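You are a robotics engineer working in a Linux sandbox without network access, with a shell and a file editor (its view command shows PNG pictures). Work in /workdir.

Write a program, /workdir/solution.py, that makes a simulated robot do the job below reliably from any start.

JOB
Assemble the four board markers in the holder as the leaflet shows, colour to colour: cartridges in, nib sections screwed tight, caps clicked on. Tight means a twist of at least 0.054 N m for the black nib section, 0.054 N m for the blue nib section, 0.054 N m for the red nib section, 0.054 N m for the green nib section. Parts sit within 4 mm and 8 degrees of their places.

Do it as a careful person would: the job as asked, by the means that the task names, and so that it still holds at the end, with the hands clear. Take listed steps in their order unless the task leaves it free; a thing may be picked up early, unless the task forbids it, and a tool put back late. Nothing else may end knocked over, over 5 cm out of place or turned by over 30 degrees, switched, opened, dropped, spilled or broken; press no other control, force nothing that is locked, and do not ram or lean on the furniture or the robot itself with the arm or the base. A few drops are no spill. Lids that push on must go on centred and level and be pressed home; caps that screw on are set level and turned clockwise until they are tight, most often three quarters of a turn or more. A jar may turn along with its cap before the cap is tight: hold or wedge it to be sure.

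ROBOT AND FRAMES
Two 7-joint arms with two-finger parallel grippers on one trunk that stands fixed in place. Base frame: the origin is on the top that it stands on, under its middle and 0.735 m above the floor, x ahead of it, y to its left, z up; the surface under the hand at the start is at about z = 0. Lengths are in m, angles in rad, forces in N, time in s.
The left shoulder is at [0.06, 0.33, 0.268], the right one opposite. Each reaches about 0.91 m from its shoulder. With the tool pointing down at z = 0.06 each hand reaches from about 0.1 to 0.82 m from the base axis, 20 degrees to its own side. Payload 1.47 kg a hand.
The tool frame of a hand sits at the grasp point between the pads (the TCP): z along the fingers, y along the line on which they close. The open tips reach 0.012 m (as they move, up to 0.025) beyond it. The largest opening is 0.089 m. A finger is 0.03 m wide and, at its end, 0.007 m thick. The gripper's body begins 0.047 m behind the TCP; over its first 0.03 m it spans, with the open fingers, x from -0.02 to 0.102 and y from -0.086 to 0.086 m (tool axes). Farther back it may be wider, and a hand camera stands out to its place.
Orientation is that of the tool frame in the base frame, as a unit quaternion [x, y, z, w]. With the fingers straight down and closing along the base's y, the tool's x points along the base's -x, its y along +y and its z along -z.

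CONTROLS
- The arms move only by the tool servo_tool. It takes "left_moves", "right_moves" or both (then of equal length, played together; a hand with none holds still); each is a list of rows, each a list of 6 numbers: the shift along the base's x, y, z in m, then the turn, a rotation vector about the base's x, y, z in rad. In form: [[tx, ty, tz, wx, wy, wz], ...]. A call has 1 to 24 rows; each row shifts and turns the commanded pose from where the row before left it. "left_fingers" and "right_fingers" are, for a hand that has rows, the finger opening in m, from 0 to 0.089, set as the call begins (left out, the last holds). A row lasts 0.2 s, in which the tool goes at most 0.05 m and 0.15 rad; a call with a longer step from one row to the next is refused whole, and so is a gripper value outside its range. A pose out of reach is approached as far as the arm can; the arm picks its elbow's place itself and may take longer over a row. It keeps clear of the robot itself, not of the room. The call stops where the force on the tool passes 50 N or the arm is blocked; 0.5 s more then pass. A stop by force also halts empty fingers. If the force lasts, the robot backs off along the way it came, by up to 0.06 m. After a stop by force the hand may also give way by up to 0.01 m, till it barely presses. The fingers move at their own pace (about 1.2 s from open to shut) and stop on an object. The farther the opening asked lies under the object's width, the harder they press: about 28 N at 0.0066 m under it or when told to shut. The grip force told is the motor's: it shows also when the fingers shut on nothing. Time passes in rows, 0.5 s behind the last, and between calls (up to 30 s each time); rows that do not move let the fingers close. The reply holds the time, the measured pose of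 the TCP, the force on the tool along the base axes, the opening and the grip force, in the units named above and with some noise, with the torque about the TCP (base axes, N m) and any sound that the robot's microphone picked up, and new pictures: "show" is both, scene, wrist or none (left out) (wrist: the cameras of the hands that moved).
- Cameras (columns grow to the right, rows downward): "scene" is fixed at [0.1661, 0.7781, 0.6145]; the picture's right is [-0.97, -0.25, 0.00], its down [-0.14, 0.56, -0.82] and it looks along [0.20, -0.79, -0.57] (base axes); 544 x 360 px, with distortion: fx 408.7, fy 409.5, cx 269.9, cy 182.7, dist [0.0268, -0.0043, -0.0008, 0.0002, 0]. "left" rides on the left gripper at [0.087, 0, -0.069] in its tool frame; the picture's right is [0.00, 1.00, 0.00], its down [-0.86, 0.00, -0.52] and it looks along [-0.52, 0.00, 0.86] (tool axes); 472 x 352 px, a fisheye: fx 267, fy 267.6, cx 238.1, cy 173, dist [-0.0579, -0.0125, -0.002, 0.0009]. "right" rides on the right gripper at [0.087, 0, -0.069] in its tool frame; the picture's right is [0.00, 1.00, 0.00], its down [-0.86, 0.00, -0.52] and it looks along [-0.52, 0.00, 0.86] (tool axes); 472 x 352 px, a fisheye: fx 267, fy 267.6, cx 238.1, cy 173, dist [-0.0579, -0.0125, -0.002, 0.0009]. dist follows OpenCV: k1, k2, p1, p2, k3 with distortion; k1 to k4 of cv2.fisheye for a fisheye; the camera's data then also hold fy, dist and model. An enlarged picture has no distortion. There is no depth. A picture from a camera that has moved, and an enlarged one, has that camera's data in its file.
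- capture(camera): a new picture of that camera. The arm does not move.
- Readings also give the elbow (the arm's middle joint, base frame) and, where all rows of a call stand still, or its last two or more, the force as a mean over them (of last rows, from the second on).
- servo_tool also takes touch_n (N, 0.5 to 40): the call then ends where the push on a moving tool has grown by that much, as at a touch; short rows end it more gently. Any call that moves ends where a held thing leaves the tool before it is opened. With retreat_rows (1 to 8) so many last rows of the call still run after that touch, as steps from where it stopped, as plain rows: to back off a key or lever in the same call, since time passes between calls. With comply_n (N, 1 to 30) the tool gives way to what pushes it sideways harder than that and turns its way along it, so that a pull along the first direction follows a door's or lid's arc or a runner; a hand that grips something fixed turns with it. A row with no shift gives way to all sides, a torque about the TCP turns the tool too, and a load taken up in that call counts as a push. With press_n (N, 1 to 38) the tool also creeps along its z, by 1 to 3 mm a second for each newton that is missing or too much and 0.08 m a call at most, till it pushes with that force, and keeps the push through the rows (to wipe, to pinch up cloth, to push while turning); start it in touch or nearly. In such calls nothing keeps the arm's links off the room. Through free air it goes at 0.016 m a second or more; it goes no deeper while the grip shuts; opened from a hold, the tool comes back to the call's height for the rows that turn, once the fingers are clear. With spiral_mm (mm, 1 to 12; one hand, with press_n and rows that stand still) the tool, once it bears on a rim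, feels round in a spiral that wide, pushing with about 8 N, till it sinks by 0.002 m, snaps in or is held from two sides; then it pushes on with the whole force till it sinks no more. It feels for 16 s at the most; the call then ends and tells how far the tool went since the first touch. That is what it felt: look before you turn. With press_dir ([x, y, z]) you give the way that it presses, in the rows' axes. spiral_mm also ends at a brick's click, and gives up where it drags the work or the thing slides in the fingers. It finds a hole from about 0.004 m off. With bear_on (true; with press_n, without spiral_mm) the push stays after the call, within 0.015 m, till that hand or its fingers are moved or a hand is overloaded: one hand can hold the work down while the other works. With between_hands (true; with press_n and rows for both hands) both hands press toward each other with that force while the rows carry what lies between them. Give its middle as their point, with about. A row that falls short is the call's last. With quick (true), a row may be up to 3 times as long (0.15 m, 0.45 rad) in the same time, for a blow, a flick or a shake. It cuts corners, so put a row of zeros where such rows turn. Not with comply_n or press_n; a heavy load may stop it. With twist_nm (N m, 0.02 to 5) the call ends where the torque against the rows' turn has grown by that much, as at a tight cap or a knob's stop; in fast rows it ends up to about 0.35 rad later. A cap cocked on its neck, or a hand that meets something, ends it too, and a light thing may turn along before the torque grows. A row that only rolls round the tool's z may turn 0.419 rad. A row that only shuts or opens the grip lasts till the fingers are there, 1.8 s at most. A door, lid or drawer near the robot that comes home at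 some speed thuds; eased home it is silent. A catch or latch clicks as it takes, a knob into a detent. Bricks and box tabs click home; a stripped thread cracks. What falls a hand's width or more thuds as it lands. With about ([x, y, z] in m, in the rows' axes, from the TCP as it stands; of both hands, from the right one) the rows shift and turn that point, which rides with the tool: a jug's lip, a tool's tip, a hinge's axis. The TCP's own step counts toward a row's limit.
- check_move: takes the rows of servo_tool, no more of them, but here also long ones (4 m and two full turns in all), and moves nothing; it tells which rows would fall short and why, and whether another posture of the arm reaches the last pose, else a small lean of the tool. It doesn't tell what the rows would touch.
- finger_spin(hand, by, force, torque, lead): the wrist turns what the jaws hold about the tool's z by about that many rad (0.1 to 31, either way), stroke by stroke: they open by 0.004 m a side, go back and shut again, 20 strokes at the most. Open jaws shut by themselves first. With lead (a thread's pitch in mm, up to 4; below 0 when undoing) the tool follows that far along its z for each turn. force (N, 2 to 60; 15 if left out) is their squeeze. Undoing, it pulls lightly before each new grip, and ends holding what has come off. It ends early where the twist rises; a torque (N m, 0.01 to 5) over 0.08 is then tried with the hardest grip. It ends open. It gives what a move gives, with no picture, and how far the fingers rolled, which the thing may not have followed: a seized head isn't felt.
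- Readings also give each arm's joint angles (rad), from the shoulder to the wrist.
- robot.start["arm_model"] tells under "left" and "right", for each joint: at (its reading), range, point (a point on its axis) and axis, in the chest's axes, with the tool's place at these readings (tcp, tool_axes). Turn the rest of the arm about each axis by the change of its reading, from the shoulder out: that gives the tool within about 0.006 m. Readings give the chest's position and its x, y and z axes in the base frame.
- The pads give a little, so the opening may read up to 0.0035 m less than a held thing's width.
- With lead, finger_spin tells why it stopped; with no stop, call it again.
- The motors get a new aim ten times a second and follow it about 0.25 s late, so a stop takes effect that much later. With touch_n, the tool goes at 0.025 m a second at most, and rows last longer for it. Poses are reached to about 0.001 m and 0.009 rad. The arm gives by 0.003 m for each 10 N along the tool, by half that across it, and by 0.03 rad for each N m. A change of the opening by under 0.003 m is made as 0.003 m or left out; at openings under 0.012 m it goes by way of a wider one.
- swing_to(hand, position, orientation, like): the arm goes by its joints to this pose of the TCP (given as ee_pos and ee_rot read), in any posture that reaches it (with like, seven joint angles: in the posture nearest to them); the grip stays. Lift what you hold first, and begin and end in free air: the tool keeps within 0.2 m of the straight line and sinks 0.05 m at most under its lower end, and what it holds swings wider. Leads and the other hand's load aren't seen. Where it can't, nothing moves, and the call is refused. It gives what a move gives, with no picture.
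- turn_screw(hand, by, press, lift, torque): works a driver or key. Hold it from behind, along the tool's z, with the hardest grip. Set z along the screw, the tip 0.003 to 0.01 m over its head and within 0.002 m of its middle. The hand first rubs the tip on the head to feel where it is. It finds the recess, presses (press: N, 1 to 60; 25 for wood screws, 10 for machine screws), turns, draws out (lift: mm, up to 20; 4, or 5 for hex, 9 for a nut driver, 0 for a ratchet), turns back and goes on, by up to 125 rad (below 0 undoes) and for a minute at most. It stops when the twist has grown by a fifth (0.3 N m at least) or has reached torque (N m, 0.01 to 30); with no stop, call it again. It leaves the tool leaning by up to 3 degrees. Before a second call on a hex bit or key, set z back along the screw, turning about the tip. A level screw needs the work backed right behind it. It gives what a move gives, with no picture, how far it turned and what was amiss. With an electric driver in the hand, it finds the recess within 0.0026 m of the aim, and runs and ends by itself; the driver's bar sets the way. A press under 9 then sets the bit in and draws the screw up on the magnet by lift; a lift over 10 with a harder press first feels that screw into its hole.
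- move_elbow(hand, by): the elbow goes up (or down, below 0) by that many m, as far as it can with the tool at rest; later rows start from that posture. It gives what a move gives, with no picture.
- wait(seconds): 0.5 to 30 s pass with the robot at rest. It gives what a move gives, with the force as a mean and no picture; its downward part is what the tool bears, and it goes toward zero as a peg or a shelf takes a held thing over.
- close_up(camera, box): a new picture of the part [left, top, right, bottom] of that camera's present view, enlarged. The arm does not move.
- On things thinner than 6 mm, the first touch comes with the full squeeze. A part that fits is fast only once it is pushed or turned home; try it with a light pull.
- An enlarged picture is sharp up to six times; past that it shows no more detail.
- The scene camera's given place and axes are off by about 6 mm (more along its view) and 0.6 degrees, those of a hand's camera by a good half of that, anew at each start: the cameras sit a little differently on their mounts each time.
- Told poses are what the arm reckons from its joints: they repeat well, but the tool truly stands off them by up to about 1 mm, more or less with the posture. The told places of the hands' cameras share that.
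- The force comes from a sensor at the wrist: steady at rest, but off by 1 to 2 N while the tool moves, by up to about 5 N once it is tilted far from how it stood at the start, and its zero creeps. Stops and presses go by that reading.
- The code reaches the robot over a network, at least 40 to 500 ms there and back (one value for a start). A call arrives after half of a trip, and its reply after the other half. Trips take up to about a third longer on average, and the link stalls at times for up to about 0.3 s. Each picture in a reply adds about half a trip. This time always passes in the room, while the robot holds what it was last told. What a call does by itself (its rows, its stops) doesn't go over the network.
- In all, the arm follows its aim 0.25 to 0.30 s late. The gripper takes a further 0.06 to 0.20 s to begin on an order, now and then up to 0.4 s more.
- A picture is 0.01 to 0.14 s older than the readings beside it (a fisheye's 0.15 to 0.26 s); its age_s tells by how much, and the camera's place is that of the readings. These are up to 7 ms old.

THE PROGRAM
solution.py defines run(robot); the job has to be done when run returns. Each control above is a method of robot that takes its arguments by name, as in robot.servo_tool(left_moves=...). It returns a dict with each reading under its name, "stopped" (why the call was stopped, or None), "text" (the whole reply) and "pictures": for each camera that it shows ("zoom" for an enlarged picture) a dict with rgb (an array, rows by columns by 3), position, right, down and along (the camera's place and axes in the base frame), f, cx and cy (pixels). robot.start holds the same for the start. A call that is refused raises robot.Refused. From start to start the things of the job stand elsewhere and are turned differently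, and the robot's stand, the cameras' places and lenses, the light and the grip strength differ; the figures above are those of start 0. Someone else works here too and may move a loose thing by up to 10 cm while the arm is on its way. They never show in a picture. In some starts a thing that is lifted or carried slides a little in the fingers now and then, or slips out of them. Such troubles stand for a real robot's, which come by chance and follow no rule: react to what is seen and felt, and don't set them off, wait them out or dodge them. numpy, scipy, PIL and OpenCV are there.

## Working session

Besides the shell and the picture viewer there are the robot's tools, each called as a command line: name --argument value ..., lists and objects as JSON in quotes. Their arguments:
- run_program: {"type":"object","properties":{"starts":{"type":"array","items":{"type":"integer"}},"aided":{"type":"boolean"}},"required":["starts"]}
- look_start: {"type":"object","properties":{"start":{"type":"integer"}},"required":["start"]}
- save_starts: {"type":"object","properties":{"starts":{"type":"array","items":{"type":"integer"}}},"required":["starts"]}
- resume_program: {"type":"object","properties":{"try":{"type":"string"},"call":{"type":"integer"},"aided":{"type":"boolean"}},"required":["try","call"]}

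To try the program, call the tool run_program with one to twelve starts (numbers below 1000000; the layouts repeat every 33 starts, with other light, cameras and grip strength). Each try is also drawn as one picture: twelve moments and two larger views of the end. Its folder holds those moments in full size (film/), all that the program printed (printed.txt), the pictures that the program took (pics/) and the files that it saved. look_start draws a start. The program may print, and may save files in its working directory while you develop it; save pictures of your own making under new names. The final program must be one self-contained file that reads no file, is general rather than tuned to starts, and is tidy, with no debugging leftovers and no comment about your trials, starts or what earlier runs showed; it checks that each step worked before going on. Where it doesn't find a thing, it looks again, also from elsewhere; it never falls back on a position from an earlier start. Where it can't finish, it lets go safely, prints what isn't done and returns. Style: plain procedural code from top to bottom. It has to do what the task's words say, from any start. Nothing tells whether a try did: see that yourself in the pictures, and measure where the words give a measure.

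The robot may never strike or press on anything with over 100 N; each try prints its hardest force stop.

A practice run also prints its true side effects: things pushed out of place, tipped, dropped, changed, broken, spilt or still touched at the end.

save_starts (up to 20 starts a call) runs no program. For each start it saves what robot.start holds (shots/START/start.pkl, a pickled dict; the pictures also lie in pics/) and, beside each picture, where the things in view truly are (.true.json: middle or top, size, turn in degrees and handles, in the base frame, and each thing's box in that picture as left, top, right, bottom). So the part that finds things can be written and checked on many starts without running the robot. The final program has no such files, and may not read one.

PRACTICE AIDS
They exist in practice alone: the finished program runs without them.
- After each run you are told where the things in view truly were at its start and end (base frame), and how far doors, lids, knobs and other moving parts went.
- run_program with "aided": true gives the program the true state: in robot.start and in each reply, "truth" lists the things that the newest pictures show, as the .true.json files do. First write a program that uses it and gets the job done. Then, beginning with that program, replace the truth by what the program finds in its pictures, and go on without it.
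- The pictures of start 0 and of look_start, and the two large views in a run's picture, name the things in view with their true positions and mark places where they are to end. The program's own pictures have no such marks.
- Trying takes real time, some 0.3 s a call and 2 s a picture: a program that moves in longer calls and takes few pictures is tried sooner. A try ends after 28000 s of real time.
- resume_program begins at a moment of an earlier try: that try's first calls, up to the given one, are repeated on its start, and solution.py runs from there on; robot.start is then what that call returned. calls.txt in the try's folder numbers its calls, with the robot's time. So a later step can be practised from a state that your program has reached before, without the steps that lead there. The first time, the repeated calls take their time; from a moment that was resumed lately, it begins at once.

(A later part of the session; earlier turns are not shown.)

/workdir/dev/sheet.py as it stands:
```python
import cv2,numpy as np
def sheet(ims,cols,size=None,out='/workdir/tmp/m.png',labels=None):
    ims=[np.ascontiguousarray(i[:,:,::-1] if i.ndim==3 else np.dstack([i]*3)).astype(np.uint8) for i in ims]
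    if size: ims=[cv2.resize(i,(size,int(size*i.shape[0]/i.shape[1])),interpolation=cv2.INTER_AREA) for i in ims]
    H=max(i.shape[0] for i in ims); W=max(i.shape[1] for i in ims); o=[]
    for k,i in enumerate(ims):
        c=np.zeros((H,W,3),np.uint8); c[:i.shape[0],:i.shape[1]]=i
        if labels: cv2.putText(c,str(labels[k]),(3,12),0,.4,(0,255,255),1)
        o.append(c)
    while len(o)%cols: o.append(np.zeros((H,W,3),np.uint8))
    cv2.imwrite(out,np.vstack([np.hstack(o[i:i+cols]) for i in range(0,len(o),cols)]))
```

```bash
cd /workdir; cat src/00_head.py src/10_kin.py src/20_shapes.py
```

```text
"""Assembles four refillable board markers in their holder.

One arm works at a time while the other is parked. Everything is found with the hand cameras, which are first
calibrated on their own fingers. Lengths are in m, angles in rad, forces in N, all in the base frame.
"""
import itertools

import cv2
import numpy as np
from scipy import ndimage
from scipy.spatial.transform import Rotation

HANDS = ('left', 'right')
OTHER = {'left': 'right', 'right': 'left'}
COLOURS = ('black', 'blue', 'red', 'green')
KINDS = ('barrel', 'cartridge', 'nib', 'cap')
UP = np.array([0.0, 0.0, 1.0])

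# What is known of the robot and the scene; run() fills it.
world = {}
# ---------------------------------------------------------------- geometry and arm kinematics
SHOULDER = {'left': np.array([0.06, 0.33, 0.268]), 'right': np.array([0.06, -0.33, 0.268])}
SIGN = {'left': np.array([-1, 1, -1, 1, -1, 1, -1.0]), 'right': np.ones(7)}
Q_LO = np.array([-3.0, -1.9, -3.0, 0.5, -3.0, -1.3, -2.9])
Q_HI = np.array([3.0, 1.9, 3.0, 3.1, 3.0, 3.0, 2.9])
PARKED = {'left': np.array([-0.9, -0.7, 0, 2.0, 0, 1.84, 0]), 'right': np.array([0, -0.7, 0, 2.0, 0, 1.84, 0])}
UPPER = np.array([0.0525, 0, 0.293])
FORE = np.array([-0.0775, 0, 0.3425])
WRIST = np.array([-0.076, 0, 0.247])
TOOL0 = np.diag([-1.0, -1.0, 1.0])


def unit(v):
    v = np.asarray(v, float)
    return v / np.maximum(np.linalg.norm(v, axis=-1, keepdims=True), 1e-12)


def heading(azimuth):
    return np.array([np.cos(azimuth), np.sin(azimuth), 0.0])


def frame(z, x):
    """Axes (as columns) with the given z, and x as near as it can be to the given one."""
    z = unit(z)
    y = np.cross(z, x)
    y = unit(y if np.linalg.norm(y) > 1e-6 else np.cross(z, np.roll(x, 1)))
    return np.column_stack([np.cross(y, z), y, z])


def turn_about(axis, a):
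    """Rotation matrices by the angles a about the axis 0, 1 or 2."""
    a = np.asarray(a, float)
    i, j = (axis + 1) % 3, (axis + 2) % 3
    m = np.zeros(a.shape + (3, 3))
    m[..., axis, axis] = 1
    m[..., i, i] = m[..., j, j] = np.cos(a)
    m[..., j, i] = np.sin(a)
    m[..., i, j] = -np.sin(a)
    return m


def turn_between(a, b):
    """The shortest rotation that takes the direction a to b."""
    axis = np.cross(a, b)
    return Rotation.from_rotvec(unit(axis) * np.arctan2(np.linalg.norm(axis), np.dot(a, b))).as_matrix()


def angle_between(a, b):
    return np.arccos(np.clip((unit(a) * unit(b)).sum(-1), -1, 1))


def forward(hand, q):
    """Elbow, wrist, tool pose and joint axes for the postures q (n by 7)."""
    q = np.atleast_2d(q) * SIGN[hand]
    links = [turn_about(2, q[:, 0])]
    for i in range(1, 7):
        links.append(links[-1] @ turn_about(2 - i % 2, q[:, i]))
    elbow = SHOULDER[hand] + links[2] @ UPPER
    wrist = elbow + links[3] @ FORE
    return dict(elbow=elbow, forearm=elbow + links[3] @ (FORE * [1, 0, 0.25]), wrist=wrist,
                p=wrist + links[5] @ WRIST, R=links[6] @ TOOL0,
                axes=np.stack([m[:, :, 2 - i % 2] * SIGN[hand][i] for i, m in enumerate(links)], 1))


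def inverse(hand, p, R):
    """Postures within the joints' ranges that reach the pose, for a range of angles of the last joint."""
    q7 = np.linspace(-2.8, 2.8, 81)
    r6 = R @ TOOL0 @ turn_about(2, -q7)
    w = p - r6 @ WRIST - SHOULDER[hand]
    la, lb = np.linalg.norm(UPPER), np.linalg.norm(FORE)
    c = ((w * w).sum(1) - la * la - lb * lb) / (2 * la * lb)
    q4 = np.arccos(np.clip(c, -1, 1)) + np.arctan2(UPPER[0], UPPER[2]) - np.arctan2(FORE[0], FORE[2])
    r4 = turn_about(1, q4)
    v = unit(UPPER + r4 @ FORE)
    side = np.cross([0, 1.0, 0], v)
    n, y6 = unit(w), r6[:, :, 1]
    ny = (n * y6).sum(1)
    e1 = y6 - n * ny[:, None]
    k = -(r4[:, :, 2] * v).sum(1) * ny / ((r4[:, :, 2] * side).sum(1) * np.linalg.norm(e1, axis=1) + 1e-12)
    ok = (np.abs(c) < 1) & (np.abs(k) < 1)
    q7, r6, q4, r4, v, side, n, e1, k = (a[ok] for a in (q7, r6, q4, r4, v, side, n, unit(e1), k))
    found = []
    for s in (1, -1):
        e = k[:, None] * e1 + s * np.sqrt(1 - k * k)[:, None] * np.cross(n, e1)
        r3 = np.stack([n, e, np.cross(n, e)], 2) @ np.stack([v, side, np.cross(v, side)], 1)
        m = np.swapaxes(r3 @ r4, 1, 2) @ r6
        q5 = np.arctan2(-m[:, 0, 1], m[:, 1, 1])
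        q6 = np.arctan2(-m[:, 2, 0], m[:, 2, 2])
        for t in (1, -1):
            q1 = np.arctan2(t * r3[:, 1, 2], t * r3[:, 0, 2])
            q2 = t * np.arccos(np.clip(r3[:, 2, 2], -1, 1))
            q3 = np.arctan2(t * r3[:, 2, 1], -t * r3[:, 2, 0])
            found.append(np.stack([q1, q2, q3, q4, q5, q6, q7], 1))
    q = np.concatenate(found) * SIGN[hand]
    return q[in_range(q)]


def in_range(q):
    return ((q > Q_LO) & (q < Q_HI)).all(-1)


def slide(hand, q, shift):
    """The postures that a straight shift of the tool leads through from each of q, and whether it gets there."""
    start = forward(hand, q)
    count = int(np.linalg.norm(shift) / 0.02) + 1
    way = []
    for i in range(1, count + 1):
        goal = start['p'] + np.asarray(shift) * i / count
        for _ in range(2):
            f = forward(hand, q)
            pivots = np.stack([np.broadcast_to(SHOULDER[hand], goal.shape)] * 3
                              + [f['elbow'], f['wrist'], f['wrist'], f['p']], 1)
            jacobian = np.concatenate([np.cross(f['axes'], f['p'][:, None] - pivots), f['axes']], 2)
            error = np.c_[goal - f['p'], 0.5 * np.cross(f['R'], start['R'], axis=1).sum(2)]
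            normal = np.swapaxes(jacobian, 1, 2) @ jacobian + 1e-3 * np.eye(6)
            q = q + (jacobian @ np.linalg.solve(normal, error[:, :, None]))[:, :, 0]
        way.append(q)
    arrived = np.linalg.norm(forward(hand, q)['p'] - goal, axis=1) < 0.0005
    return np.array(way), arrived & in_range(np.array(way)).all(0)


def strain(hand, q):
    """How awkward the postures are: near a joint's limit, elbow low, or links twisted."""
    margin = np.minimum(q - Q_LO, Q_HI - q)
    return (4 * (np.maximum(0, 0.6 - margin) ** 2).sum(1) + 3 * (0.57 - forward(hand, q)['elbow'][:, 2])
            + 0.25 * np.abs(q[:, 2]) + 0.1 * np.abs(q[:, 4]))
# ---------------------------------------------------------------- shapes and clearance
# A part's pose is the middle of its lower end ('base') and the direction from there to its upper end ('axis').
# body: cylinders (from, to, radius) along the axis.
# coloured, white: its edges of either look, as ('side', from, to, radius there, radius there, number of probes) or
#     (what, place, radius) of its 'foot', its 'head', the 'band' where its colour ends or the 'dot' in its head.
# dip: how far its axis dips when it lies. spot: the place on the axis where its colour is looked for.
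# grip: where on the axis the pads begin. seat: the height of its base over the holder's foot once it is set in.
SHAPES = {
    'barrel': dict(body=[(0, 0.093, 0.0098)],
                   coloured=[('side', 0.026, 0.044, 0.0098, 0.0098, 4), ('band', 0.060, 0.0096)],
                   white=[('side', 0.062, 0.085, 0.0098, 0.0098, 4), ('head', 0.093, 0.0084), ('dot', 0.0925, 0.0064)],
                   dip=0, spot=0.036, grip=0.060, seat=0.006),
    'cartridge': dict(body=[(0, 0.103, 0.0058)],
                      coloured=[('side', 0.025, 0.08, 0.0058, 0.0058, 6), ('band', 0.081, 0.0058)],
                      white=[('side', 0.084, 0.103, 0.0058, 0.0058, 2), ('head', 0.103, 0.0058), ('dot', 0.103, 0.0023)],
                      dip=0, spot=0.062, grip=0.086, seat=0.010),
    'nib': dict(body=[(0, 0.0182, 0.0098), (0.0182, 0.031, 0.0083), (0.031, 0.046, 0.005)],
                coloured=[('side', 0, 0.0182, 0.0098, 0.0098, 4), ('side', 0.02, 0.027, 0.0083, 0.0083, 2),
                          ('side', 0.027, 0.038, 0.0083, 0.0042, 3), ('side', 0.039, 0.044, 0.0025, 0.002, 1),
                          ('foot', 0, 0.0098), ('head', 0.046, 0.001)],
                white=[], dip=0.14, spot=0.014, grip=0.001, seat=0.097),
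    'cap': dict(body=[(0, 0.038, 0.0108)],
                coloured=[('side', 0, 0.036, 0.0108, 0.0101, 8), ('foot', 0, 0.0108), ('head', 0.0375, 0.0096)],
                white=[], dip=0.02, spot=0.019, grip=0.004, seat=0.111),
}
HOLDER_HALF = np.array([0.105, 0.032, 0.016])
HOLE_PLACES = (-0.075, -0.025, 0.025, 0.075)
TAG_PLACE = -0.022
BOARD_HALF = np.array([0.17, 0.26, 0.004])
BOARD_TOP = 0.008
RACK_PLACE = 0.12
RACK_HALF = np.array([0.018, 0.097, 0.008])
LEAFLET_LEAN = 0.53
FULLY_OPEN = 0.089
FAR = 0.03
CAMERA_PLACE = np.array([0.0866, 0, -0.0696])
CAMERA_AXES = np.array([[0, -0.856, -0.517], [1, 0, 0], [0, -0.517, 0.856]])
# The edges of a finger that its camera sees against the table, counted from the tip of its inner face.
FINGER_EDGES = np.array([[[15, 2, -1.4], [15, 7.3, -1.4]], [[15, 7.3, -1.4], [15, 7.3, -17.4]],
                         [[15, 7.8, -19], [15, 10.3, -19]], [[15, 10.8, -20.4], [15, 10.8, -31.4]],
                         [[-12, 0, -1.6], [12, 0, -1.6]], [[-14.3, 0, -31.4], [-14.3, 0, -4.4]]]) / 1000


def length_of(kind):
    return SHAPES[kind]['body'][-1][1]


def radius_of(kind):
    return SHAPES[kind]['body'][0][2]


def middle_of(part):
    return part['base'] + part['axis'] * length_of(part['kind']) / 2


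def fingertip(opening):
    """How far the finger tips reach beyond the TCP."""
    return np.interp(opening, [0.02, 0.03, 0.04, 0.06, 0.089], [0.0255, 0.0251, 0.0243, 0.0212, 0.012])


def gripper_balls(opening):
    """The gripper and the last link as rows of (x, y, z, radius) in the tool frame."""
    tip, inner = fingertip(opening), opening / 2
    knuckle = min(inner + 0.032, 0.068)
    side = [(x, inner + y, tip, 0) for x in np.linspace(-0.015, 0.015, 7) for y in (0, 0.0065)]
    side += [(x, inner + 0.0033, tip - 0.005, 0.0035) for x in np.linspace(-0.012, 0.012, 5)]
    side += [(x, inner + 0.007, tip - z, 0.0075) for x in (-0.009, 0, 0.009) for z in (0.015, 0.025, 0.035)]
    side += [(0, inner + 0.014, tip - 0.05, 0.017), (0, knuckle, tip - 0.067, 0.02), (0, knuckle - 0.012, -0.065, 0.023),
             (0, 0.028, -0.066, 0.026), (0, 0.022, -0.095, 0.035)]
    middle = [(0, 0, -0.066, 0.026), (0, 0, -0.13, 0.054), (0, 0, -0.18, 0.056), (0, 0, -0.24, 0.06),
              (-0.038, 0, -0.086, 0.027), (-0.038, 0, -0.103, 0.027),
              (0.087, 0, -0.077, 0.03), (0.06, 0, -0.1, 0.022)]
    side = np.array(side)
    return np.vstack([side, side * [1, -1, 1, 1], middle])


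def part_balls(part):
    """A part as rows of (x, y, z, radius), in the frame that its pose is given in."""
    return np.array([[*(part['base'] + part['axis'] * s), r] for a, b, r in SHAPES[part['kind']]['body']
                     for s in np.linspace(a + min(r, b - a) / 2, b - min(r, b - a) / 2, int((b - a) / 0.01) + 1)])


def box(middle, axes, half):
    return np.array(middle, float), axes, np.array(half, float), 0.0, False


def rod(a, b, radius, round_ends):
    a, b = np.array(a, float), np.array(b, float)
    core = 0.0 if round_ends else radius
    half = np.array([core, core, np.linalg.norm(b - a) / 2])
    return (a + b) / 2, frame(b - a, [1, 0, 0]), half, radius - core, not round_ends


def part_solids(part):
    return [rod(part['base'] + part['axis'] * a, part['base'] + part['axis'] * b, r, False)
            for a, b, r in SHAPES[part['kind']]['body']]


def holder_solid():
    holder = world['holder']
    return box(holder['top'] - UP * HOLDER_HALF[2], holder['axes'], HOLDER_HALF)


def room_solids():
    """Table, window and wall and, placed by the racks, the board, the leaflets behind it and the work beside it."""
    solids = [box(middle, np.eye(3), [2, 2, 2]) for middle in ([0, 0, -2], [2.68, 0, 0], [0, -2.47, 0])]
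    if 'board' not in world:
        return solids + [box([0.85, 0, 0], np.eye(3), [0.4, 2, 0.27]), box([0.6, 0, 0], np.eye(3), [0.6, 2, 0.16])]
    middle, axes = world['board']
    lean = turn_about(1, LEAFLET_LEAN)
    for place, turn, half in (([0, 0, 0.004], np.eye(3), BOARD_HALF),
                              ([RACK_PLACE, 0.125, 0.016], np.eye(3), RACK_HALF),
                              ([RACK_PLACE, -0.125, 0.016], np.eye(3), RACK_HALF),
                              ([0.14, -0.62, 0] + lean @ [0.1, 0, 0.11], lean, [0.1, 0.29, 0.2]),
                              ([0.05, -0.6, 0], np.eye(3), [0.24, 0.305, 0.08])):
        solids.append(box(middle + axes @ place, axes @ turn, half))
    foot, axes = world['leaflet']
    return solids + [box(foot + axes @ lean @ [0.098, 0, 0.11], axes @ lean, [0.1, 0.213, 0.2])]


def robot_solids(hand, other_posture=None):
    """The robot's stand and the arm that is not this hand's, which is parked unless told otherwise."""
    other = OTHER[hand]
    f = forward(other, PARKED[other] if other_posture is None else other_posture)
    f = {name: value[0] for name, value in f.items()}
    z = f['R'][:, 2]
    solids = [rod(SHOULDER[h] * [1, 1, 0], SHOULDER[h] + [0, 0, 0.06], 0.07, False) for h in HANDS]
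    return solids + [rod([0, 0, 0], [0, 0, 0.09], 0.05, False), box([-0.015, 0, 0.105], np.eye(3), [0.08, 0.05, 0.02]),
                     rod([-0.02, 0, 0.12], [-0.16, 0, 0.62], 0.04, True), rod([-0.14, 0, 0.65], [-0.12, 0, 0.8], 0.09, True),
                     rod(SHOULDER[other], f['elbow'], 0.1, True), rod(f['elbow'], f['wrist'], 0.11, True),
                     rod(f['p'] - 0.04 * z, f['p'] - 0.22 * z, 0.12, True)]


def scene_solids(hand, without=None, parts=None):
    """Everything that the hand must keep clear of while the other arm is parked."""
    solids = room_solids() + robot_solids(hand)
    if 'holder' in world:
        solids.append(holder_solid())
    for name, part in (world['parts'] if parts is None else parts).items():
        if name != without:
            solids += part_solids(part)
    return solids


def gap_to(solids, centres, radii):
    """The least distance, up to FAR, from each set of balls (the last but one axis of centres) to the solids."""
    flat = centres.reshape(-1, 3)
    r = np.broadcast_to(radii, centres.shape[:-1]).ravel()
    gap = np.full(len(flat), FAR)
    low, high = flat.T - r - FAR, flat.T + r + FAR
    for middle, axes, half, rounding, is_cylinder in solids:
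        extent = np.abs(axes) @ half + rounding
        near = np.flatnonzero(((low < (middle + extent)[:, None]) & (high > (middle - extent)[:, None])).all(0))
        if len(near):
            d = (flat[near] - middle) @ axes
            if is_cylinder:
                d[:, 0], d[:, 1] = np.hypot(d[:, 0], d[:, 1]), 0
            d = np.abs(d) - half
            distance = np.linalg.norm(np.maximum(d, 0), axis=1) + np.minimum(d.max(1), 0)
            gap[near] = np.minimum(gap[near], distance - rounding - r[near])
    return gap.reshape(centres.shape[:-1]).min(-1)


def placed(balls, p, R):
    """The centres of balls that ride with the tool, for one or many of its poses."""
    return balls[:, :3] @ np.swapaxes(R, -1, -2) + p[..., None, :]


def arm_gap(hand, q, balls, solids):
    """The clearance of the arm and of what rides with its tool, from the solids and from the arm itself."""
    f = forward(hand, q)
    tool = placed(balls, f['p'], f['R'])
    along = np.linspace(0, 1, 5)[:, None]
    arm = np.concatenate([f['elbow'][:, None], f['forearm'][:, None] * (1 - along) + f['wrist'][:, None] * along], 1)
    gap = np.minimum(gap_to(solids, tool, balls[:, 3]), gap_to(solids, arm, [0.085, 0.08, 0.065, 0.065, 0.07, 0.08]))
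    upper = SHOULDER[hand] * (1 - along) + f['elbow'][:, None] * along
    big = balls[:, 3] > 0.015
    front = big & (balls[:, 2] > -0.12)
    for own, radius, which in ((upper, 0.07, big), (arm[:, 1:5], 0.055, front)):
        apart = np.linalg.norm(tool[:, which, None] - own[:, None], axis=3) - balls[which, 3, None] - radius
        gap = np.minimum(gap, apart.min((1, 2)))
    return gap
```

```bash
cd /workdir; cat src/30_motion.py src/40_look.py; cat dev/collect.py dev/build.sh dev/lib.py
```

```text
# ---------------------------------------------------------------- moving
def command(name, **arguments):
    world['reading'] = getattr(world['robot'], name)(**arguments)
    return world['reading']


def reading(hand, name):
    return np.array(world['reading'][hand + '_' + name], float)


def tool_pose(hand):
    return reading(hand, 'ee_pos'), Rotation.from_quat(reading(hand, 'ee_rot')).as_matrix()


def servo(hand, shift=(0, 0, 0), turn=(0, 0, 0), step=0.02, turn_step=0.1, rows=1, opening=None, **options):
    """Moves the tool straight in even rows, and tells why it was stopped, if it was."""
    count = int(max(rows, np.ceil(np.linalg.norm(shift) / step), np.ceil(np.linalg.norm(turn) / turn_step)))
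    row = (np.r_[shift, turn] / count).tolist()
    if opening is not None:
        options[hand + '_fingers'] = float(opening)
    for done in range(0, count, 24):
        stopped = command('servo_tool', **{hand + '_moves': [row] * min(24, count - done)}, **options)['stopped']
        if stopped:
            return stopped
    return None


def servo_to(hand, p, R, **options):
    here, axes = tool_pose(hand)
    return servo(hand, p - here, Rotation.from_matrix(R @ axes.T).as_rotvec(), **options)


def settle_at(hand, p, R):
    """Brings the tool to a pose nearby, and tells whether it got there."""
    for _ in range(3):
        servo_to(hand, p, R)
        if np.linalg.norm(tool_pose(hand)[0] - p) < 0.0007:
            break
    here, axes = tool_pose(hand)
    return np.linalg.norm(here - p) < 0.003 and np.abs(axes - R).max() < 0.04


def set_fingers(hand, opening):
    servo(hand, opening=opening)


def reach(hand, p, R, solids, legs, near):
    """The best posture at a pose, from which the tool can also go straight along each leg (shift, balls).

    Returns its cost and the postures at the ends of the legs, or None.
    """
    q = inverse(hand, p, R)
    cost = strain(hand, q) + 0.15 * np.linalg.norm(q - near, axis=1)
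    order = np.argsort(cost)
    for group in (order[:1], order[2:120:6]):
        ends = []
        for shift, balls in legs:
            if len(group):
                way, ok = slide(hand, q[group], shift)
                ok &= (arm_gap(hand, way.reshape(-1, 7), balls, solids).reshape(way.shape[:2]) > 0).all(0)
                group, ends = group[ok], [end[ok] for end in ends + [way[-1]]]
        if len(group):
            return cost[group[0]], [end[0] for end in ends]
    return None


def way_is_free(hand, corners, balls, solids, margin):
    """Whether the straight joint moves between the corners keep the margin, or what their two ends have of it."""
    at_ends = arm_gap(hand, corners[[0, -1]], balls, solids) - 0.003
    for step in (0.25, 0.03):
        q = np.vstack([np.linspace(a, b, int(np.abs(b - a).max() / step) + 2) for a, b in zip(corners, corners[1:])])
        away = np.linalg.norm(q[:, None] - corners[[0, -1]], axis=2)
        needed = np.minimum(margin, (at_ends + 0.03 * away).min(1))
        if not (in_range(corners[1:]).all() and (arm_gap(hand, q, balls, solids) >= needed).all()):
            return False
    return True


def free_ways(hand, start, goal, balls, solids):
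    """Yields free ways as lists of corner postures, the shorter ones first."""
    if way_is_free(hand, np.array([start, goal]), balls, solids, 0.015):
        yield [start, goal]
    for spread in (0.15, 0.3, 0.5, 0.8, 1.1):
        share = np.sort(world['chance'].uniform(0, 1, (120, 2, 1)), 1)
        aside = world['chance'].normal(0, spread, (120, 1, 7)) + world['chance'].normal(0, spread / 3, (120, 2, 7))
        ways = np.concatenate([np.tile(start, (120, 1, 1)), start + share * (goal - start) + aside,
                               np.tile(goal, (120, 1, 1))], 1)
        tools = forward(hand, ways.reshape(-1, 7))['p'].reshape(120, 4, 3)
        length = (np.linalg.norm(np.diff(ways, axis=1), axis=2) + 4 * np.linalg.norm(np.diff(tools, axis=1), axis=2)).sum(1)
        for way in ways[np.argsort(length)]:
            if way_is_free(hand, way, balls, solids, 0.015):
                yield list(way)


def swing_along(hand, way, carrying):
    """Follows a way in swings that are short enough to keep to it, and that tip a load only a little each."""
    for a, b in zip(way, way[1:]):
        up = forward(hand, np.linspace(a, b, 9))['R'][:, 2]
        tipping = angle_between(up[:-1], up[1:]).max() * 8 if carrying else 0
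        for q in np.linspace(a, b, int(max(np.abs(b - a).max() / 1.2, tipping / 0.5)) + 2)[1:]:
            f = forward(hand, q)
            stopped = command('swing_to', hand=hand, position=f['p'][0].tolist(), like=q.tolist(),
                              orientation=Rotation.from_matrix(f['R'][0]).as_quat().tolist())['stopped']
            if stopped:
                return False
    return True


def travel(hand, goal, load=None, solids=None):
    """Takes the arm through free air to a posture, with a load (its pose in the tool frame) or without."""
    balls = gripper_balls(reading(hand, 'grip_width'))
    if load:
        balls = np.vstack([balls, part_balls(load)])
    solids = solids or scene_solids(hand)
    for attempt in range(4):
        ways = free_ways(hand, reading(hand, 'joint angles'), goal, balls, solids)
        way = next(itertools.islice(ways, attempt, None), None)
        if way is None:
            return False
        try:
            return swing_along(hand, way, bool(load))
        except world['robot'].Refused:
            continue
    return False


def park(hand):
    """Takes an arm out of the way, minding the other one where it really is."""
    if np.abs(reading(hand, 'joint angles') - PARKED[hand]).max() < 0.25:
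        return True
    other = reading(OTHER[hand], 'joint angles')
    return travel(hand, PARKED[hand], solids=scene_solids(hand) + robot_solids(hand, other))


def take_turn(hand):
    return park(OTHER[hand])
# ---------------------------------------------------------------- taking pictures
def read_lens(hand):
    """The hand camera's data, with its place in the tool frame."""
    picture = world['robot'].start['pictures'][hand]
    return dict(eye=CAMERA_PLACE, axes=CAMERA_AXES, dist=picture['dist'], size=np.array(picture['rgb'].shape[1::-1]),
                f=np.array([picture['f'], picture['fy']]), centre=np.array([picture['cx'], picture['cy']]))


def close_up(hand, point, radius, masked=True):
    """An enlarged picture of the ball round a point, taken at rest, as a view: the picture with its camera's place."""
    lens = world['lens'][hand]
    command('wait', seconds=0.6)
    p, R = tool_pose(hand)
    ray = ((point - p) @ R - lens['eye']) @ lens['axes']
    off = angle_between(ray, [0, 0, 1])
    pixel = lens['centre'] + lens['f'] * unit(ray[:2]) * off * (1 + lens['dist'] @ off ** np.array([2, 4, 6, 8]))
    half = np.clip(lens['f'][0] * np.arctan2(radius, np.linalg.norm(ray)), 38, 150)
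    pixel = np.clip(pixel, half, lens['size'] - half)
    reply = world['robot'].close_up(camera=hand, box=np.r_[pixel - half, pixel + half].round().astype(int).tolist())
    picture = reply['pictures']['zoom']
    return add_layers(dict(rgb=picture['rgb'], f=picture['f'], centre=np.array([picture['cx'], picture['cy']]),
                           eye=p + R @ lens['eye'], axes=R @ lens['axes'], hand=hand, p=p, R=R, masked=masked,
                           opening=reading(hand, 'grip_width')))


def viewpoints(hand, point, distance, count, below_middle=-0.25):
    """Postures from which the camera sees the point, from directions as unlike as can be.

    The point lies by the given angle below the picture's middle; unless told otherwise, clear of the fingers.
    """
    lens = world['lens'][hand]
    sight = frame(CAMERA_AXES @ [0, np.sin(below_middle), np.cos(below_middle)], [1, 0, 0])
    solids, balls = scene_solids(hand), gripper_balls(FULLY_OPEN)
    stand = robot_solids(hand)
    near = reading(hand, 'joint angles')
    options = []
    for slant, azimuth in itertools.product((0.25, 0.5), np.arange(12) * np.pi / 6):
        back = np.cos(slant) * UP + np.sin(slant) * heading(azimuth)
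        if gap_to(stand, point + np.linspace(0.05, distance, 12)[:, None] * back, 0.0) < 0.01:
            continue
        rolls = [frame(-back, heading(roll)) @ sight.T for roll in np.arange(6) * np.pi / 3]
        q = np.vstack([inverse(hand, point + distance * back - R @ lens['eye'], R) for R in rolls])
        cost = strain(hand, q) + 0.15 * np.linalg.norm(q - near, axis=1)
        best = np.argsort(cost)[:60:4]
        best = best[(arm_gap(hand, q[best], balls, solids) > 0.015) & (cost[best] < 2.5)] if len(best) else best
        if len(best):
            options.append((back, q[best[0]], cost[best[0]]))
    if len(options) < count:
        return []
    backs, costs = np.array([o[0] for o in options]), np.array([o[2] for o in options])
    sets = np.array(list(itertools.combinations(range(len(options)), count)))
    apart = angle_between(backs[:, None], backs)[sets[:, :, None], sets[:, None]] + 9 * np.eye(count)
    return [options[i][1] for i in sets[np.argmax(apart.min((1, 2)) - 0.1 * costs[sets].mean(1))]]


def look_round(point, distance=0.47, radius=0.18):
    """Views of the table round a point from three sides."""
    for hand in HANDS:
        postures = viewpoints(hand, point, distance, 3)
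        if postures and take_turn(hand):
            views = []
            while postures:
                here = reading(hand, 'joint angles')
                postures.sort(key=lambda q: -np.abs(q - here).max())
                if travel(hand, postures.pop()):
                    views.append(close_up(hand, point, radius))
            return views
    return []
def run(robot):
    import pickle, time
    t0 = time.time()
    world.update(robot=robot, reading=robot.start, parts={}, chance=np.random.default_rng(0))
    world['lens'] = {hand: read_lens(hand) for hand in HANDS}
    truth = {t['name']: t for t in robot.start['truth']}
    for hand in HANDS:
        servo(hand, UP * max(0.001, 0.34 - tool_pose(hand)[0][2]), step=0.04)
    fingers = []
    ok = []
    for hand in ('right', 'left'):
        ok.append(take_turn(hand))
        qs = viewpoints(hand, np.array([0.3, SHOULDER[hand][1] * 0.35, 0]), 0.45, 2, 0.12)
        set_fingers(hand, 0.04)
        for q in qs:
            ok.append(travel(hand, q))
            p, R = tool_pose(hand)
            fingers.append(close_up(hand, p + R @ [0.01, 0, 0.015], 0.04))
        set_fingers(hand, 0.089)
    views = []
    for y, x in ((-0.03, 0.44), (-0.03, 0.16), (0.25, 0.16), (0.25, 0.44), (0.53, 0.44), (0.53, 0.16)):
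        v = look_round(np.array([x, y, 0.02]))
        views += v
        if len(v) < 3 or v[0]['hand'] != 'left': print('cell', x, y, [w['hand'] for w in v])
        truth.update({t['name']: t for t in world['reading'].get('truth', [])})
    near = {}
    for name in ('black nib section', 'black marker cap', 'red marker cap', 'green nib section'):
        if name in truth:
            near[name] = look_round(np.array(truth[name]['centre']), 0.29, 0.06)
    near['marker holder'] = look_round(np.array(truth['marker holder']['centre']), 0.34, 0.11)
    print([len(v) for v in near.values()])
    pickle.dump(dict(views=views, near=near, fingers=fingers, truth=truth, lens=world['lens']), open('data.pkl', 'wb'))
    print(all(ok), len(fingers), len(views), len(truth), 'real', round(time.time() - t0))
#!/bin/bash
# dev/build.sh [extra files]: src/*.py (+ extras, appended) -> solution.py
cd /workdir; python3 - "$@" <<'P'
import sys,glob
parts=[open(f).read().strip('\n') for f in sorted(glob.glob('src/*.py'))+sys.argv[1:]]
open('solution.py','w').write('\n\n\n'.join(parts)+'\n')
P
python3 -c "import ast;ast.parse(open('/workdir/solution.py').read())"
import glob,pickle,json,time,sys,os
for _f in sorted(glob.glob('/workdir/src/*.py')): exec(compile(open(_f).read(),_f,'exec'))
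np.set_printoptions(precision=4,suppress=True,linewidth=180)
exec(open('/workdir/dev/sheet.py').read())
def datasets(new=False):
    out={}
    for f in sorted(glob.glob('/workdir/runs/028_start*/data.pkl')+glob.glob('/workdir/runs/03[01]_start*/data.pkl')):
        if new and '/031' not in f: continue
        out[int(f.split('start')[1].split('/')[0])]=f
    return dict(sorted(out.items()))
world['chance']=np.random.default_rng(0)
def load(s,cal=True):
    d=pickle.load(open(datasets()[s],'rb'))
    allv=d['views']+[v for vs in d.get('near',{}).values() for v in vs]
    for v in allv+d['fingers']:
        v['told']=(v['eye'],v['axes']); v['eye']=v['p']+v['R']@CAMERA_PLACE; v['axes']=v['R']@CAMERA_AXES; v['masked']=False
    d['off']={}
    for h in HANDS:
        d['off'][h],d['q'+h]=camera_offset([add_layers(v) for v in d['fingers'] if v['hand']==h])
    for v in allv:
        v['eye']=v['eye']+v['R']@d['off'][v['hand']]*cal; v['masked']=True; add_layers(v)
    d['all']=allv
    return d
TN={'barrel':'barrel','cartridge':'ink cartridge','nib':'nib section','cap':'marker cap'}
NAMES=[(k,c) for k in KINDS for c in COLOURS]
def tname(n): return n[1]+' '+TN[n[0]]
def draw(v,part,half=.035,size=150):
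    m=part['base']+part['axis']*SHAPES[part['kind']]['spot']; u=pixels_of(v,m); k=size/2/(half*v['f']/((m-v['eye'])@v['axes'])[2])
    M=np.array([[k,0,size/2-k*u[0]],[0,k,size/2-k*u[1]]]); im=cv2.warpAffine(v['rgb'],M,(size,size),flags=cv2.INTER_CUBIC)
    im=((im/255.)**.75*255).astype('uint8')
    P,W=part_edges(SHAPES[part['kind']]['coloured']+SHAPES[part['kind']]['white'],v['eye'],part['base'][None],part['axis'][None])
    for a in pixels_of(v,P[0])@M[:,:2].T+M[:,2]: cv2.circle(im,tuple(a.round().astype(int).tolist()),1 if size>200 else 0,(255,255,0),-1)
    cv2.circle(im,tuple((pixels_of(v,part['base'])@M[:,:2].T+M[:,2]).round().astype(int).tolist()),2,(255,0,255),-1)
    return im

def calibrated(s):
    d=load(s); h=find_holder(d['views'])
    for hand in HANDS:
        vs=[v for v in showing(d['all'],h['top']) if v['hand']==hand]
        if len(vs)>2:
            T=camera_turn(h,vs); d['turn']=Rotation.from_matrix(T).as_rotvec()
            for v in d['all']:
                if v['hand']==hand:
                    W=v['R']@T@v['R'].T; v['eye']=v['p']+W@(v['eye']-v['p']); v['axes']=W@v['axes']
    d['holder']=fit_holder(h,showing(d['all'],h['top']),(.001,.001,.001,.005))
    return d
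def cached(s):
    d=pickle.load(open(f'/tmp/cal{s}.pkl','rb')); d['all']=d['views']+[v for vs in d['near'].values() for v in vs]
    for v in d['all']: add_layers(v)
    return d
```

```bash
cd /workdir; cat src/45_fit.py src/50_find.py; cat tmp/t5.py
```

```text
# ---------------------------------------------------------------- matching shapes to pictures
def add_layers(view):
    """Adds how light, how pale and how much like each colour every pixel is, blank where the gripper hides it."""
    rgb = cv2.GaussianBlur(view['rgb'].astype(np.float32), (0, 0), 0.7) + 8
    r, g, b = np.moveaxis(rgb, 2, 0)
    view.update(light=np.log(rgb.max(2)), pale=np.log(rgb.min(2)))
    view['red'] = np.clip((1 - np.maximum(g, b) / r - 0.25) / 0.25, 0, 1)
    view['green'] = np.clip((1 - np.maximum(r, b) / g - 0.2) / 0.2, 0, 1)
    view['blue'] = np.clip((1 - np.maximum(r, g) / b - 0.22) / 0.25, 0, 1)
    hidden = np.zeros(r.shape, np.uint8)
    if view['masked']:
        for corners in finger_blocks(view['opening']):
            outline = cv2.convexHull(pixels_of(view, corners @ view['R'].T + view['p']).round().astype(np.int32))
            cv2.fillConvexPoly(hidden, outline, 1)
    usual = np.percentile(view['light'], 75)
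    view['black'] = np.clip(usual - view['light'] - 0.1, 0, 1.5) * (1 - view['red'] - view['green'] - view['blue'])
    for layer in COLOURS + ('light', 'pale'):
        view[layer] = np.where(hidden, np.nan, view[layer]).astype(np.float32)
    return view


def finger_blocks(opening):
    """The corners, in the tool frame, of blocks that cover the fingers and their links."""
    tip, inner = fingertip(opening), opening / 2
    blocks = [([-0.016, 0.016], [inner - 0.0005, inner + 0.008], [tip - 0.04, tip + 0.0005]),
              ([-0.012, 0.012], [inner, inner + 0.014], [tip - 0.04, tip - 0.009]),
              ([-0.02, 0.02], [inner, inner + 0.04], [-0.055, tip - 0.038])]
    return [np.array(list(itertools.product(*block))) * [1, side, 1] for block in blocks for side in (1, -1)]


def pixels_of(view, points):
    ahead = (points - view['eye']) @ view['axes']
    return view['centre'] + view['f'] * ahead[..., :2] / np.maximum(ahead[..., 2:], 1e-3)


def sample(view, layer, points):
    """A layer's values at the points (an array n by ... by 3); not a number where the view does not show them."""
    where = pixels_of(view, points).astype(np.float32).reshape(len(points), -1, 2)
    return cv2.remap(view[layer], where, None, cv2.INTER_LINEAR, borderValue=np.nan).reshape(points.shape[:-1])


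def showing(views, point):
    """Those of the views that have the point in their picture, clear of its border."""
    around = point + 0.015 * np.vstack([np.eye(3), -np.eye(3)])
    return [view for view in views if np.isfinite(sample(view, 'pale', around[None])).all()]


def rise(view, layer, points, ways, widths):
    """How much a layer rises across edges (n by m points, and the ways across them), from -1 to 1 for each width."""
    across = ways[:, :, None] * np.array(widths)[:, None]
    difference = sample(view, layer, points[:, :, None] + across) - sample(view, layer, points[:, :, None] - across)
    return np.tanh(2 * difference).reshape(len(points), -1)


def agreement(responses):
    """One score for each pose, from the responses of its edges in the views; hidden edges count but little."""
    responses = np.concatenate(responses, 1)
    return 1.2 * np.nansum(responses, 1) / (np.isfinite(responses).sum(1) + 0.2 * responses.shape[1])


def widths_for(view, point):
    """Edges are probed the more widely, the farther off they are."""
    return np.array([0.002, 0.005, 0.011]) * (np.linalg.norm(point - view['eye']) + 0.03)


def climb(score, spread, rounds=14, count=100):
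    """The offsets, of about the given spread, that get the best score (the cross-entropy method)."""
    mean, shape = np.zeros(len(spread)), np.eye(len(spread))
    for _ in range(rounds):
        tries = world['chance'].multivariate_normal(mean, shape, count, method='eigh')
        tries[0] = mean
        best = tries[np.argsort(-score(tries * spread))[:count // 7]]
        shape = 0.3 * shape + 0.7 * (best - mean).T @ (best - mean) / len(best)
        mean = best.mean(0)
    return mean * spread


def camera_offset(views):
    """How far a hand's camera sits from its told place, by where it sees the fingers, and how well they match."""
    tip, inner = fingertip(views[0]['opening']), views[0]['opening'] / 2
    share = np.linspace(0.1, 0.9, 6)[:, None, None]
    points = (FINGER_EDGES[:, 0] * (1 - share) + FINGER_EDGES[:, 1] * share) + [0, inner, tip]
    outward = unit(np.cross(FINGER_EDGES[:, 1] - FINGER_EDGES[:, 0], points - CAMERA_PLACE))
    points, outward = (np.vstack([a, a * [1, -1, 1]]).reshape(-1, 3) for a in (points, outward))

    def score(offsets, widths):
        return agreement([rise(view, 'light', (points - offsets[:, None]) @ view['R'].T + view['p'],
                               outward[None] @ view['R'].T, widths) for view in views])

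    rough = climb(lambda offsets: score(offsets, (0.0005, 0.0012, 0.0025)), np.full(3, 0.005), 10, 500)
    offset = rough + climb(lambda offsets: score(rough + offsets, (0.0002, 0.0005)), np.full(3, 0.001))
    return offset, score(offset[None], (0.0004,))[0]


def holder_edges():
    """Points on the rims of the holes, the tags and the top itself, with the ways across them toward the white."""
    edges = []
    for x in HOLE_PLACES:
        edges += [([x, 0, 0] + 0.0102 * heading(a), heading(a)) for a in np.arange(8) * np.pi / 4]
        for side in (1, -1):
            edges += [([x + side * 0.012, TAG_PLACE + y, 0], [side, 0, 0]) for y in (-0.003, 0.003)]
            edges += [([x + along, TAG_PLACE + side * 0.006, 0], [0, side, 0]) for along in (-0.007, 0.007)]
            edges += [([x * 1.2, side * HOLDER_HALF[1], 0], [0, -side, 0]),
                      ([side * HOLDER_HALF[0], x / 3, 0], [-side, 0, 0])]
    return np.moveaxis(np.array(edges), 1, 0)


def holder_match(views, tops, axes, coarse=False):
    points, ways = (edges @ np.swapaxes(axes, 1, 2) for edges in holder_edges())
    return agreement([rise(view, 'pale', points + tops[:, None], ways,
                           (0.004,) if coarse else widths_for(view, tops[0])) for view in views])


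def fit_holder(holder, views, spread):
    """The holder's best pose near a guess; the spread is that of its place in x, y and z and of its turn."""
    def poses(offsets):
        return holder['top'] + offsets[:, :3], turn_about(2, offsets[:, 3]) @ holder['axes']

    tops, axes = poses(climb(lambda offsets: holder_match(views, *poses(offsets)), np.array(spread))[None])
    return dict(holder, top=tops[0], axes=axes[0], match=holder_match(views, tops, axes)[0])


def camera_turn(holder, views):
    """How a hand's camera is turned about the fingers from its told axes, by the holder in views from many sides."""
    points, ways = (edges @ holder['axes'].T for edges in holder_edges())

    def score(offsets):
        moved = holder['top'] + offsets[:, None, :3] + points + offsets[:, None, 3:4] * np.cross(UP, points)
        responses = []
        for view in views:
            turned = moved - np.cross((offsets[:, 4:] @ view['R'].T)[:, None], moved - view['p'])
            responses.append(rise(view, 'pale', turned, ways[None], widths_for(view, holder['top']) * 0.7))
        return agreement(responses) - 0.002 * ((offsets[:, 4:] / 0.006) ** 2).sum(1)

    return Rotation.from_rotvec(climb(score, np.array([0.001] * 3 + [0.006] * 4), 22, 140)[4:]).as_matrix()


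def part_edges(edges, eye, bases, axes):
    """For n poses of a part: points on the given edges as they are seen from the eye, and the ways across them."""
    sight = bases + axes * edges[0][1] - eye
    along = (sight * axes).sum(1, keepdims=True)
    distance = np.linalg.norm(sight - along * axes, axis=1, keepdims=True) + 1e-9
    away = (sight - along * axes) / distance
    side = np.cross(axes, away)
    cos = along / np.hypot(along, distance)
    onward = np.sqrt(1 - cos ** 2) * axes - cos * away
    probes = []
    for what, s, *sizes in edges:
        if what == 'side':
            end, r, end_r, count = sizes
            slope = (end_r - r) / (end - s)
            behind = np.clip((slope * along - r) / distance, -1, 1)
            for share, sign in itertools.product((np.arange(count) + 0.5) / count, (1, -1)):
                radial = behind * away + sign * np.sqrt(1 - behind ** 2) * side
                probes.append((s + share * (end - s), radial * (r + share * (end_r - r)), unit(slope * axes - radial)))
        elif what == 'dot':
            for a in np.arange(8) * np.pi / 4:
                radial = np.sin(a) * side + np.cos(a) * away
                probes.append((s, radial * sizes[0], radial * 0.5))
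        else:
            sign = -1 if what == 'foot' else 1
            behind = -1 if what == 'band' else np.where(cos * sign > 0, -1, 1)
            for a in np.linspace(-1.1, 1.1, 6 if sizes[0] > 0.003 else 2):
                inward = -axes if what == 'band' else -unit(np.abs(cos) * np.sin(a) * side + sign * np.cos(a) * onward)
                probes.append((s, sizes[0] * (np.sin(a) * side + np.cos(a) * behind * away), inward))
    return np.stack([bases + axes * s + radial for s, radial, _ in probes], 1), np.stack([way for *_, way in probes], 1)


def part_match(part, views, bases, axes, coarse=False):
    shape = SHAPES[part['kind']]
    return agreement([rise(view, layer, *part_edges(edges, view['eye'], bases, axes),
                           (0.003,) if coarse else widths_for(view, bases[0])) for view in views
                      for layer, edges in ((part['colour'], shape['coloured']), ('pale', shape['white'])) if edges])


def fit_part(part, views, axes, spread):
    """A part's best pose near a guess; the spread is that of its shifts along and its turns about the given axes."""
    spread = np.array(spread) + 1e-9

    def poses(offsets):
        turned = Rotation.from_rotvec(offsets[:, 3:] @ axes.T).apply(part['axis'])
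        return middle_of(part) + offsets[:, :3] @ axes.T - turned * length_of(part['kind']) / 2, turned

    def score(offsets):
        return part_match(part, views, *poses(offsets)) - 0.004 * ((offsets / spread) ** 2).sum(1)

    bases, turned = poses(climb(score, spread)[None])
    return dict(part, base=bases[0], axis=turned[0], match=part_match(part, views, bases, turned)[0])


def right_way_round(cap, views):
    """Above zero if the views show the cap's lower end to be the wider one and hollow, below zero if its upper end."""
    votes = []
    for view in views:
        sight = unit(middle_of(cap) - view['eye'])
        facing = sight @ cap['axis']
        near = -unit(sight - facing * cap['axis'])
        side = np.cross(near, cap['axis'])
        places, radii = np.array([0.002, 0.004, 0.006, 0.032, 0.034, 0.036]), np.linspace(0.008, 0.013, 26)
        across = cap['base'] + places[:, None, None, None] * cap['axis'] + np.outer([1, -1], radii)[:, :, None] * side
        falls = np.maximum(-np.diff(sample(view, cap['colour'], across), axis=2), 0) ** 2
        widths = ((falls * radii[1:]).sum(2) / (falls.sum(2) + 1e-9)).sum(1)
        taper = np.median(widths[:3]) - np.median(widths[3:])
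        votes.append(np.clip(taper / 0.0012, -1, 1) if abs(taper) < 0.003 else 0)
        a = np.linspace(-1.1, 1.1, 9)[:, None]
        end = cap['base'] + cap['axis'] * (0 if facing > 0 else length_of('cap')) + near * 0.0035
        light = sample(view, 'light', np.array([end + a * 0.003 * side,
                                                middle_of(cap) + 0.0104 * (np.cos(a) * near + np.sin(a) * side)]))
        votes.append(4 * facing * np.clip(np.percentile(light[1], 25) - np.median(light[0]) - 0.5, -0.5, 0.5))
    return np.nansum(votes)
# ---------------------------------------------------------------- finding things
GOOD_MATCH = 0.45


def spots(views, colour, height, count):
    """The places at a height where the views agree on a small patch of the colour, the clearest first."""
    x, y = np.meshgrid(np.arange(-0.08, 0.64, 0.003), np.arange(-0.3, 0.82, 0.003))
    grid = np.stack([x, y, np.full(x.shape, height)], 2)
    values = np.array([sample(view, colour, grid) for view in views])
    seen = np.isfinite(values).sum(0)
    shared = np.where(seen > 1, np.nansum(values, 0) - np.nan_to_num(values).max(0) / 2, 0) / np.maximum(seen - 0.5, 1)
    patch = ndimage.gaussian_filter(shared, 1.5) - ndimage.gaussian_filter(shared, 7)
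    peaks = (patch == ndimage.maximum_filter(patch, 7)) & (patch > 0.1)
    places = grid[peaks][np.argsort(-patch[peaks])]
    return [place for place in places if len(showing(views, place)) > 1][:count]


def find_holder(views):
    """The holder's pose and the colours of its holes, found by its red tag, or None."""
    guesses = []
    axes = np.repeat(turn_about(2, np.arange(180) * np.pi / 90), 4, 0)
    for tag in spots(views, 'red', 0.037, 8):
        tops = tag - (axes @ np.tile([[[x], [TAG_PLACE], [0]] for x in HOLE_PLACES], (180, 1, 1)))[:, :, 0]
        scores = holder_match(showing(views, tag), tops, axes, coarse=True)
        guesses += [(scores[i], dict(top=tops[i], axes=axes[i])) for i in np.argsort(-scores)[:2]]
    found = []
    for _, holder in sorted(guesses, key=lambda guess: -guess[0])[:4]:
        near = showing(views, holder['top']) or views
        holder = fit_holder(holder, near, (0.003, 0.003, 0.004, 0.03))
        tags = holder['top'] + np.array([[x, TAG_PLACE, 0] for x in HOLE_PLACES]) @ holder['axes'].T
        looks = np.nansum([[sample(view, colour, tags[None])[0] for colour in COLOURS] for view in views], 0)
        order = max(itertools.permutations(range(4)), key=lambda slots: looks[range(4), slots].sum())
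        if holder['match'] > GOOD_MATCH and looks[range(4), order].min() > 0.5:
            found.append(dict(holder, holes={colour: HOLE_PLACES[slot] for colour, slot in zip(COLOURS, order)}))
    return max(found, key=lambda holder: holder['match'], default=None)


def resting_axes(kind):
    """Groups of the directions that a part's axis may have at rest, each with the height of its spot."""
    spot, dip = SHAPES[kind]['spot'], SHAPES[kind]['dip']
    lying = np.array([heading(a) * np.cos(dip) - UP * np.sin(dip) for a in np.arange(24) * np.pi / 12])
    groups = [(lying, radius_of(kind) - spot * np.sin(dip) / 2), (UP[None], spot + 0.003)]
    return groups + [(-UP[None], spot)] if kind == 'cap' else groups


def turned_round(part):
    """A lying part's pose with its ends swapped."""
    axis = part['axis'] * [-1, -1, 1 if part['kind'] == 'nib' else -1]
    return dict(part, axis=axis, base=part['base'] + (part['axis'] - axis) * 0.019)


def refit(part, views, shift=0.002):
    """A resting part's pose from views from several sides."""
    axes = frame(UP, part['axis'])
    lying = abs(part['axis'][2]) < 0.7
    guesses = [part, turned_round(part)] if lying and part['kind'] == 'nib' else [part]
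    spread = (shift, shift, shift, 0.02, 0.06, 0.15) if lying else (shift, shift, 0.002, 0.01, 0.01, 0)
    part = max((fit_part(guess, views, axes, spread) for guess in guesses), key=lambda fit: fit['match'])
    if part['kind'] == 'cap' and right_way_round(part, views) < 0:
        part = turned_round(part)
    return fit_part(part, views, axes, np.array(spread) / 2)


def find_parts(views, names, solids):
    """The poses of those of the named parts that the views show outside the solids."""
    x, y = np.meshgrid(*[np.linspace(-0.008, 0.008, 5)] * 2)
    shifts = np.stack([x.ravel(), y.ravel(), 0 * x.ravel()], 1)
    candidates = []
    for kind, colour in names:
        part, guesses = dict(kind=kind, colour=colour), []
        for directions, height in resting_axes(kind):
            axes = np.repeat(directions, len(shifts), 0)
            places = [place for place in spots(views, colour, height + 0.005, 60)
                      if gap_to(solids, place[None], 0.0) > 0][:16 if colour == 'black' else 6]
            for place in places:
                bases = place + np.tile(shifts, (len(directions), 1)) - axes * SHAPES[kind]['spot']
                scores = part_match(part, showing(views, place), bases, axes, coarse=True)
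                guesses.append((scores.max(), place, dict(part, base=bases[scores.argmax()], axis=axes[scores.argmax()])))
        guesses.sort(key=lambda guess: -guess[0])
        candidates += [refit(guess, showing(views, place), 0.003) for score, place, guess in guesses[:4] if score > 0.2]
    found = {}
    for part in sorted(candidates, key=lambda part: -part['match']):
        name = part['kind'], part['colour']
        taken = [solid for other in found.values() for solid in part_solids(other)]
        spot = part['base'] + part['axis'] * SHAPES[part['kind']]['spot']
        if name not in found and part['match'] > GOOD_MATCH and gap_to(taken + solids, spot[None], 0.002) > 0:
            found[name] = part
    return found


def locate_board(parts):
    """The board's middle and axes, from the row in which barrels and cartridges stand in their racks, or None."""
    rods = np.array([part['base'] for part in parts.values() if part['axis'][2] > 0.9]) * [1, 1, 0]
    if len(rods) < 8:
        return None
    row = np.linalg.svd(rods - rods.mean(0))[2][0]
    axes = frame(UP, np.cross(row * np.sign(row[1]), UP))
    if np.abs((rods - rods.mean(0)) @ axes[:, 0]).max() > 0.006:
        return None
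    return rods.mean(0) - axes[:, 0] * RACK_PLACE, axes


def locate_leaflet(views):
    """The foot and axes of the leaflet, by the grey panel on it; if that isn't seen, a pose that keeps well off it."""
    middle, axes = world['board']
    foot, lean = middle + axes[:, 0] * 0.171, turn_about(1, LEAFLET_LEAN)
    edges = [([0, y, u], [0, 0, way]) for y in np.linspace(-0.19, -0.06, 12) for u, way in ((0.049, -1), (0.091, 1))]
    edges += [([0, y, u], [0, way, 0]) for u in np.linspace(0.052, 0.088, 8) for y, way in ((-0.195, -1), (-0.057, 1))]
    points, ways = np.moveaxis(np.array(edges), 1, 0) @ (axes @ lean).T
    near = showing(views, foot + points.mean(0)) or views

    def score(offsets, widths=(0.001, 0.003)):
        moved = foot + offsets[:, None, :2] @ axes.T[:2] + points + offsets[:, None, 2:] * np.cross(UP, points)
        return agreement([rise(view, 'pale', moved, ways[None], widths) for view in near])

    grid = np.array(list(itertools.product(np.arange(-0.05, 0.07, 0.005), np.arange(-0.07, 0.07, 0.005), [0])))
    rough = grid[np.argmax(score(grid, (0.004,)))]
    offset = rough + climb(lambda offsets: score(rough + offsets), np.array([0.003, 0.003, 0.02]))
    if score(offset[None])[0] < 0.3:
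        return foot - axes[:, 0] * 0.03, axes
    return foot + axes[:, :2] @ offset[:2], turn_about(2, offset[2]) @ axes
exec(open('/workdir/dev/lib.py').read())
GOOD_MATCH=.2
for s in map(int,sys.argv[1:]):
    d=cached(s); t0=time.time(); T=d['truth']; world.pop('board',None)
    h=world['holder']=d['holder']; t=T['marker holder']
    line=f"{s} holder {h['match']:.2f}"
    found=find_parts(d['views'],NAMES[:8],robot_solids('left')+[holder_solid()])
    b=locate_board(found)
    if b is None: print(s,'no board',{n:(round(p['match'],2),middle_of(p).round(3),p['axis'][2].round(1)) for n,p in found.items()}); continue
    world['board']=b; L=world['leaflet']=locate_leaflet(d['views']); line+=f' leaflet {((L[0]-b[0])*1e3).round()[:2]} {L[1][1,0]:.2f}'
    found.update(find_parts(d['views'],NAMES[8:],scene_solids('left',parts=found)))
    bad=[]; errs=[]
    for n in NAMES:
        if n not in found: bad.append(f'{n} missing'); continue
        e=(middle_of(found[n])-T[tname(n)]['centre'])*1e3 if tname(n) in T else np.zeros(3)
        errs.append(e)
        if np.abs(e).max()>4 or found[n]['match']<(.42 if n in NAMES[:8] else .6): bad.append(f"{n[1]} {n[0]} {found[n]['match']:.2f} {e.round().astype(int)}")
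    print(line,'caps',[round(float(right_way_round(found['cap',c],showing(d['views'],middle_of(found['cap',c])))),1) for c in COLOURS],f'{time.time()-t0:.0f}s rms {np.sqrt(np.median(np.square(errs),0)).round(1)}',bad,flush=True)
    pickle.dump((h,b,L,found),open(f'/workdir/tmp/found{s}.pkl','wb'))
```

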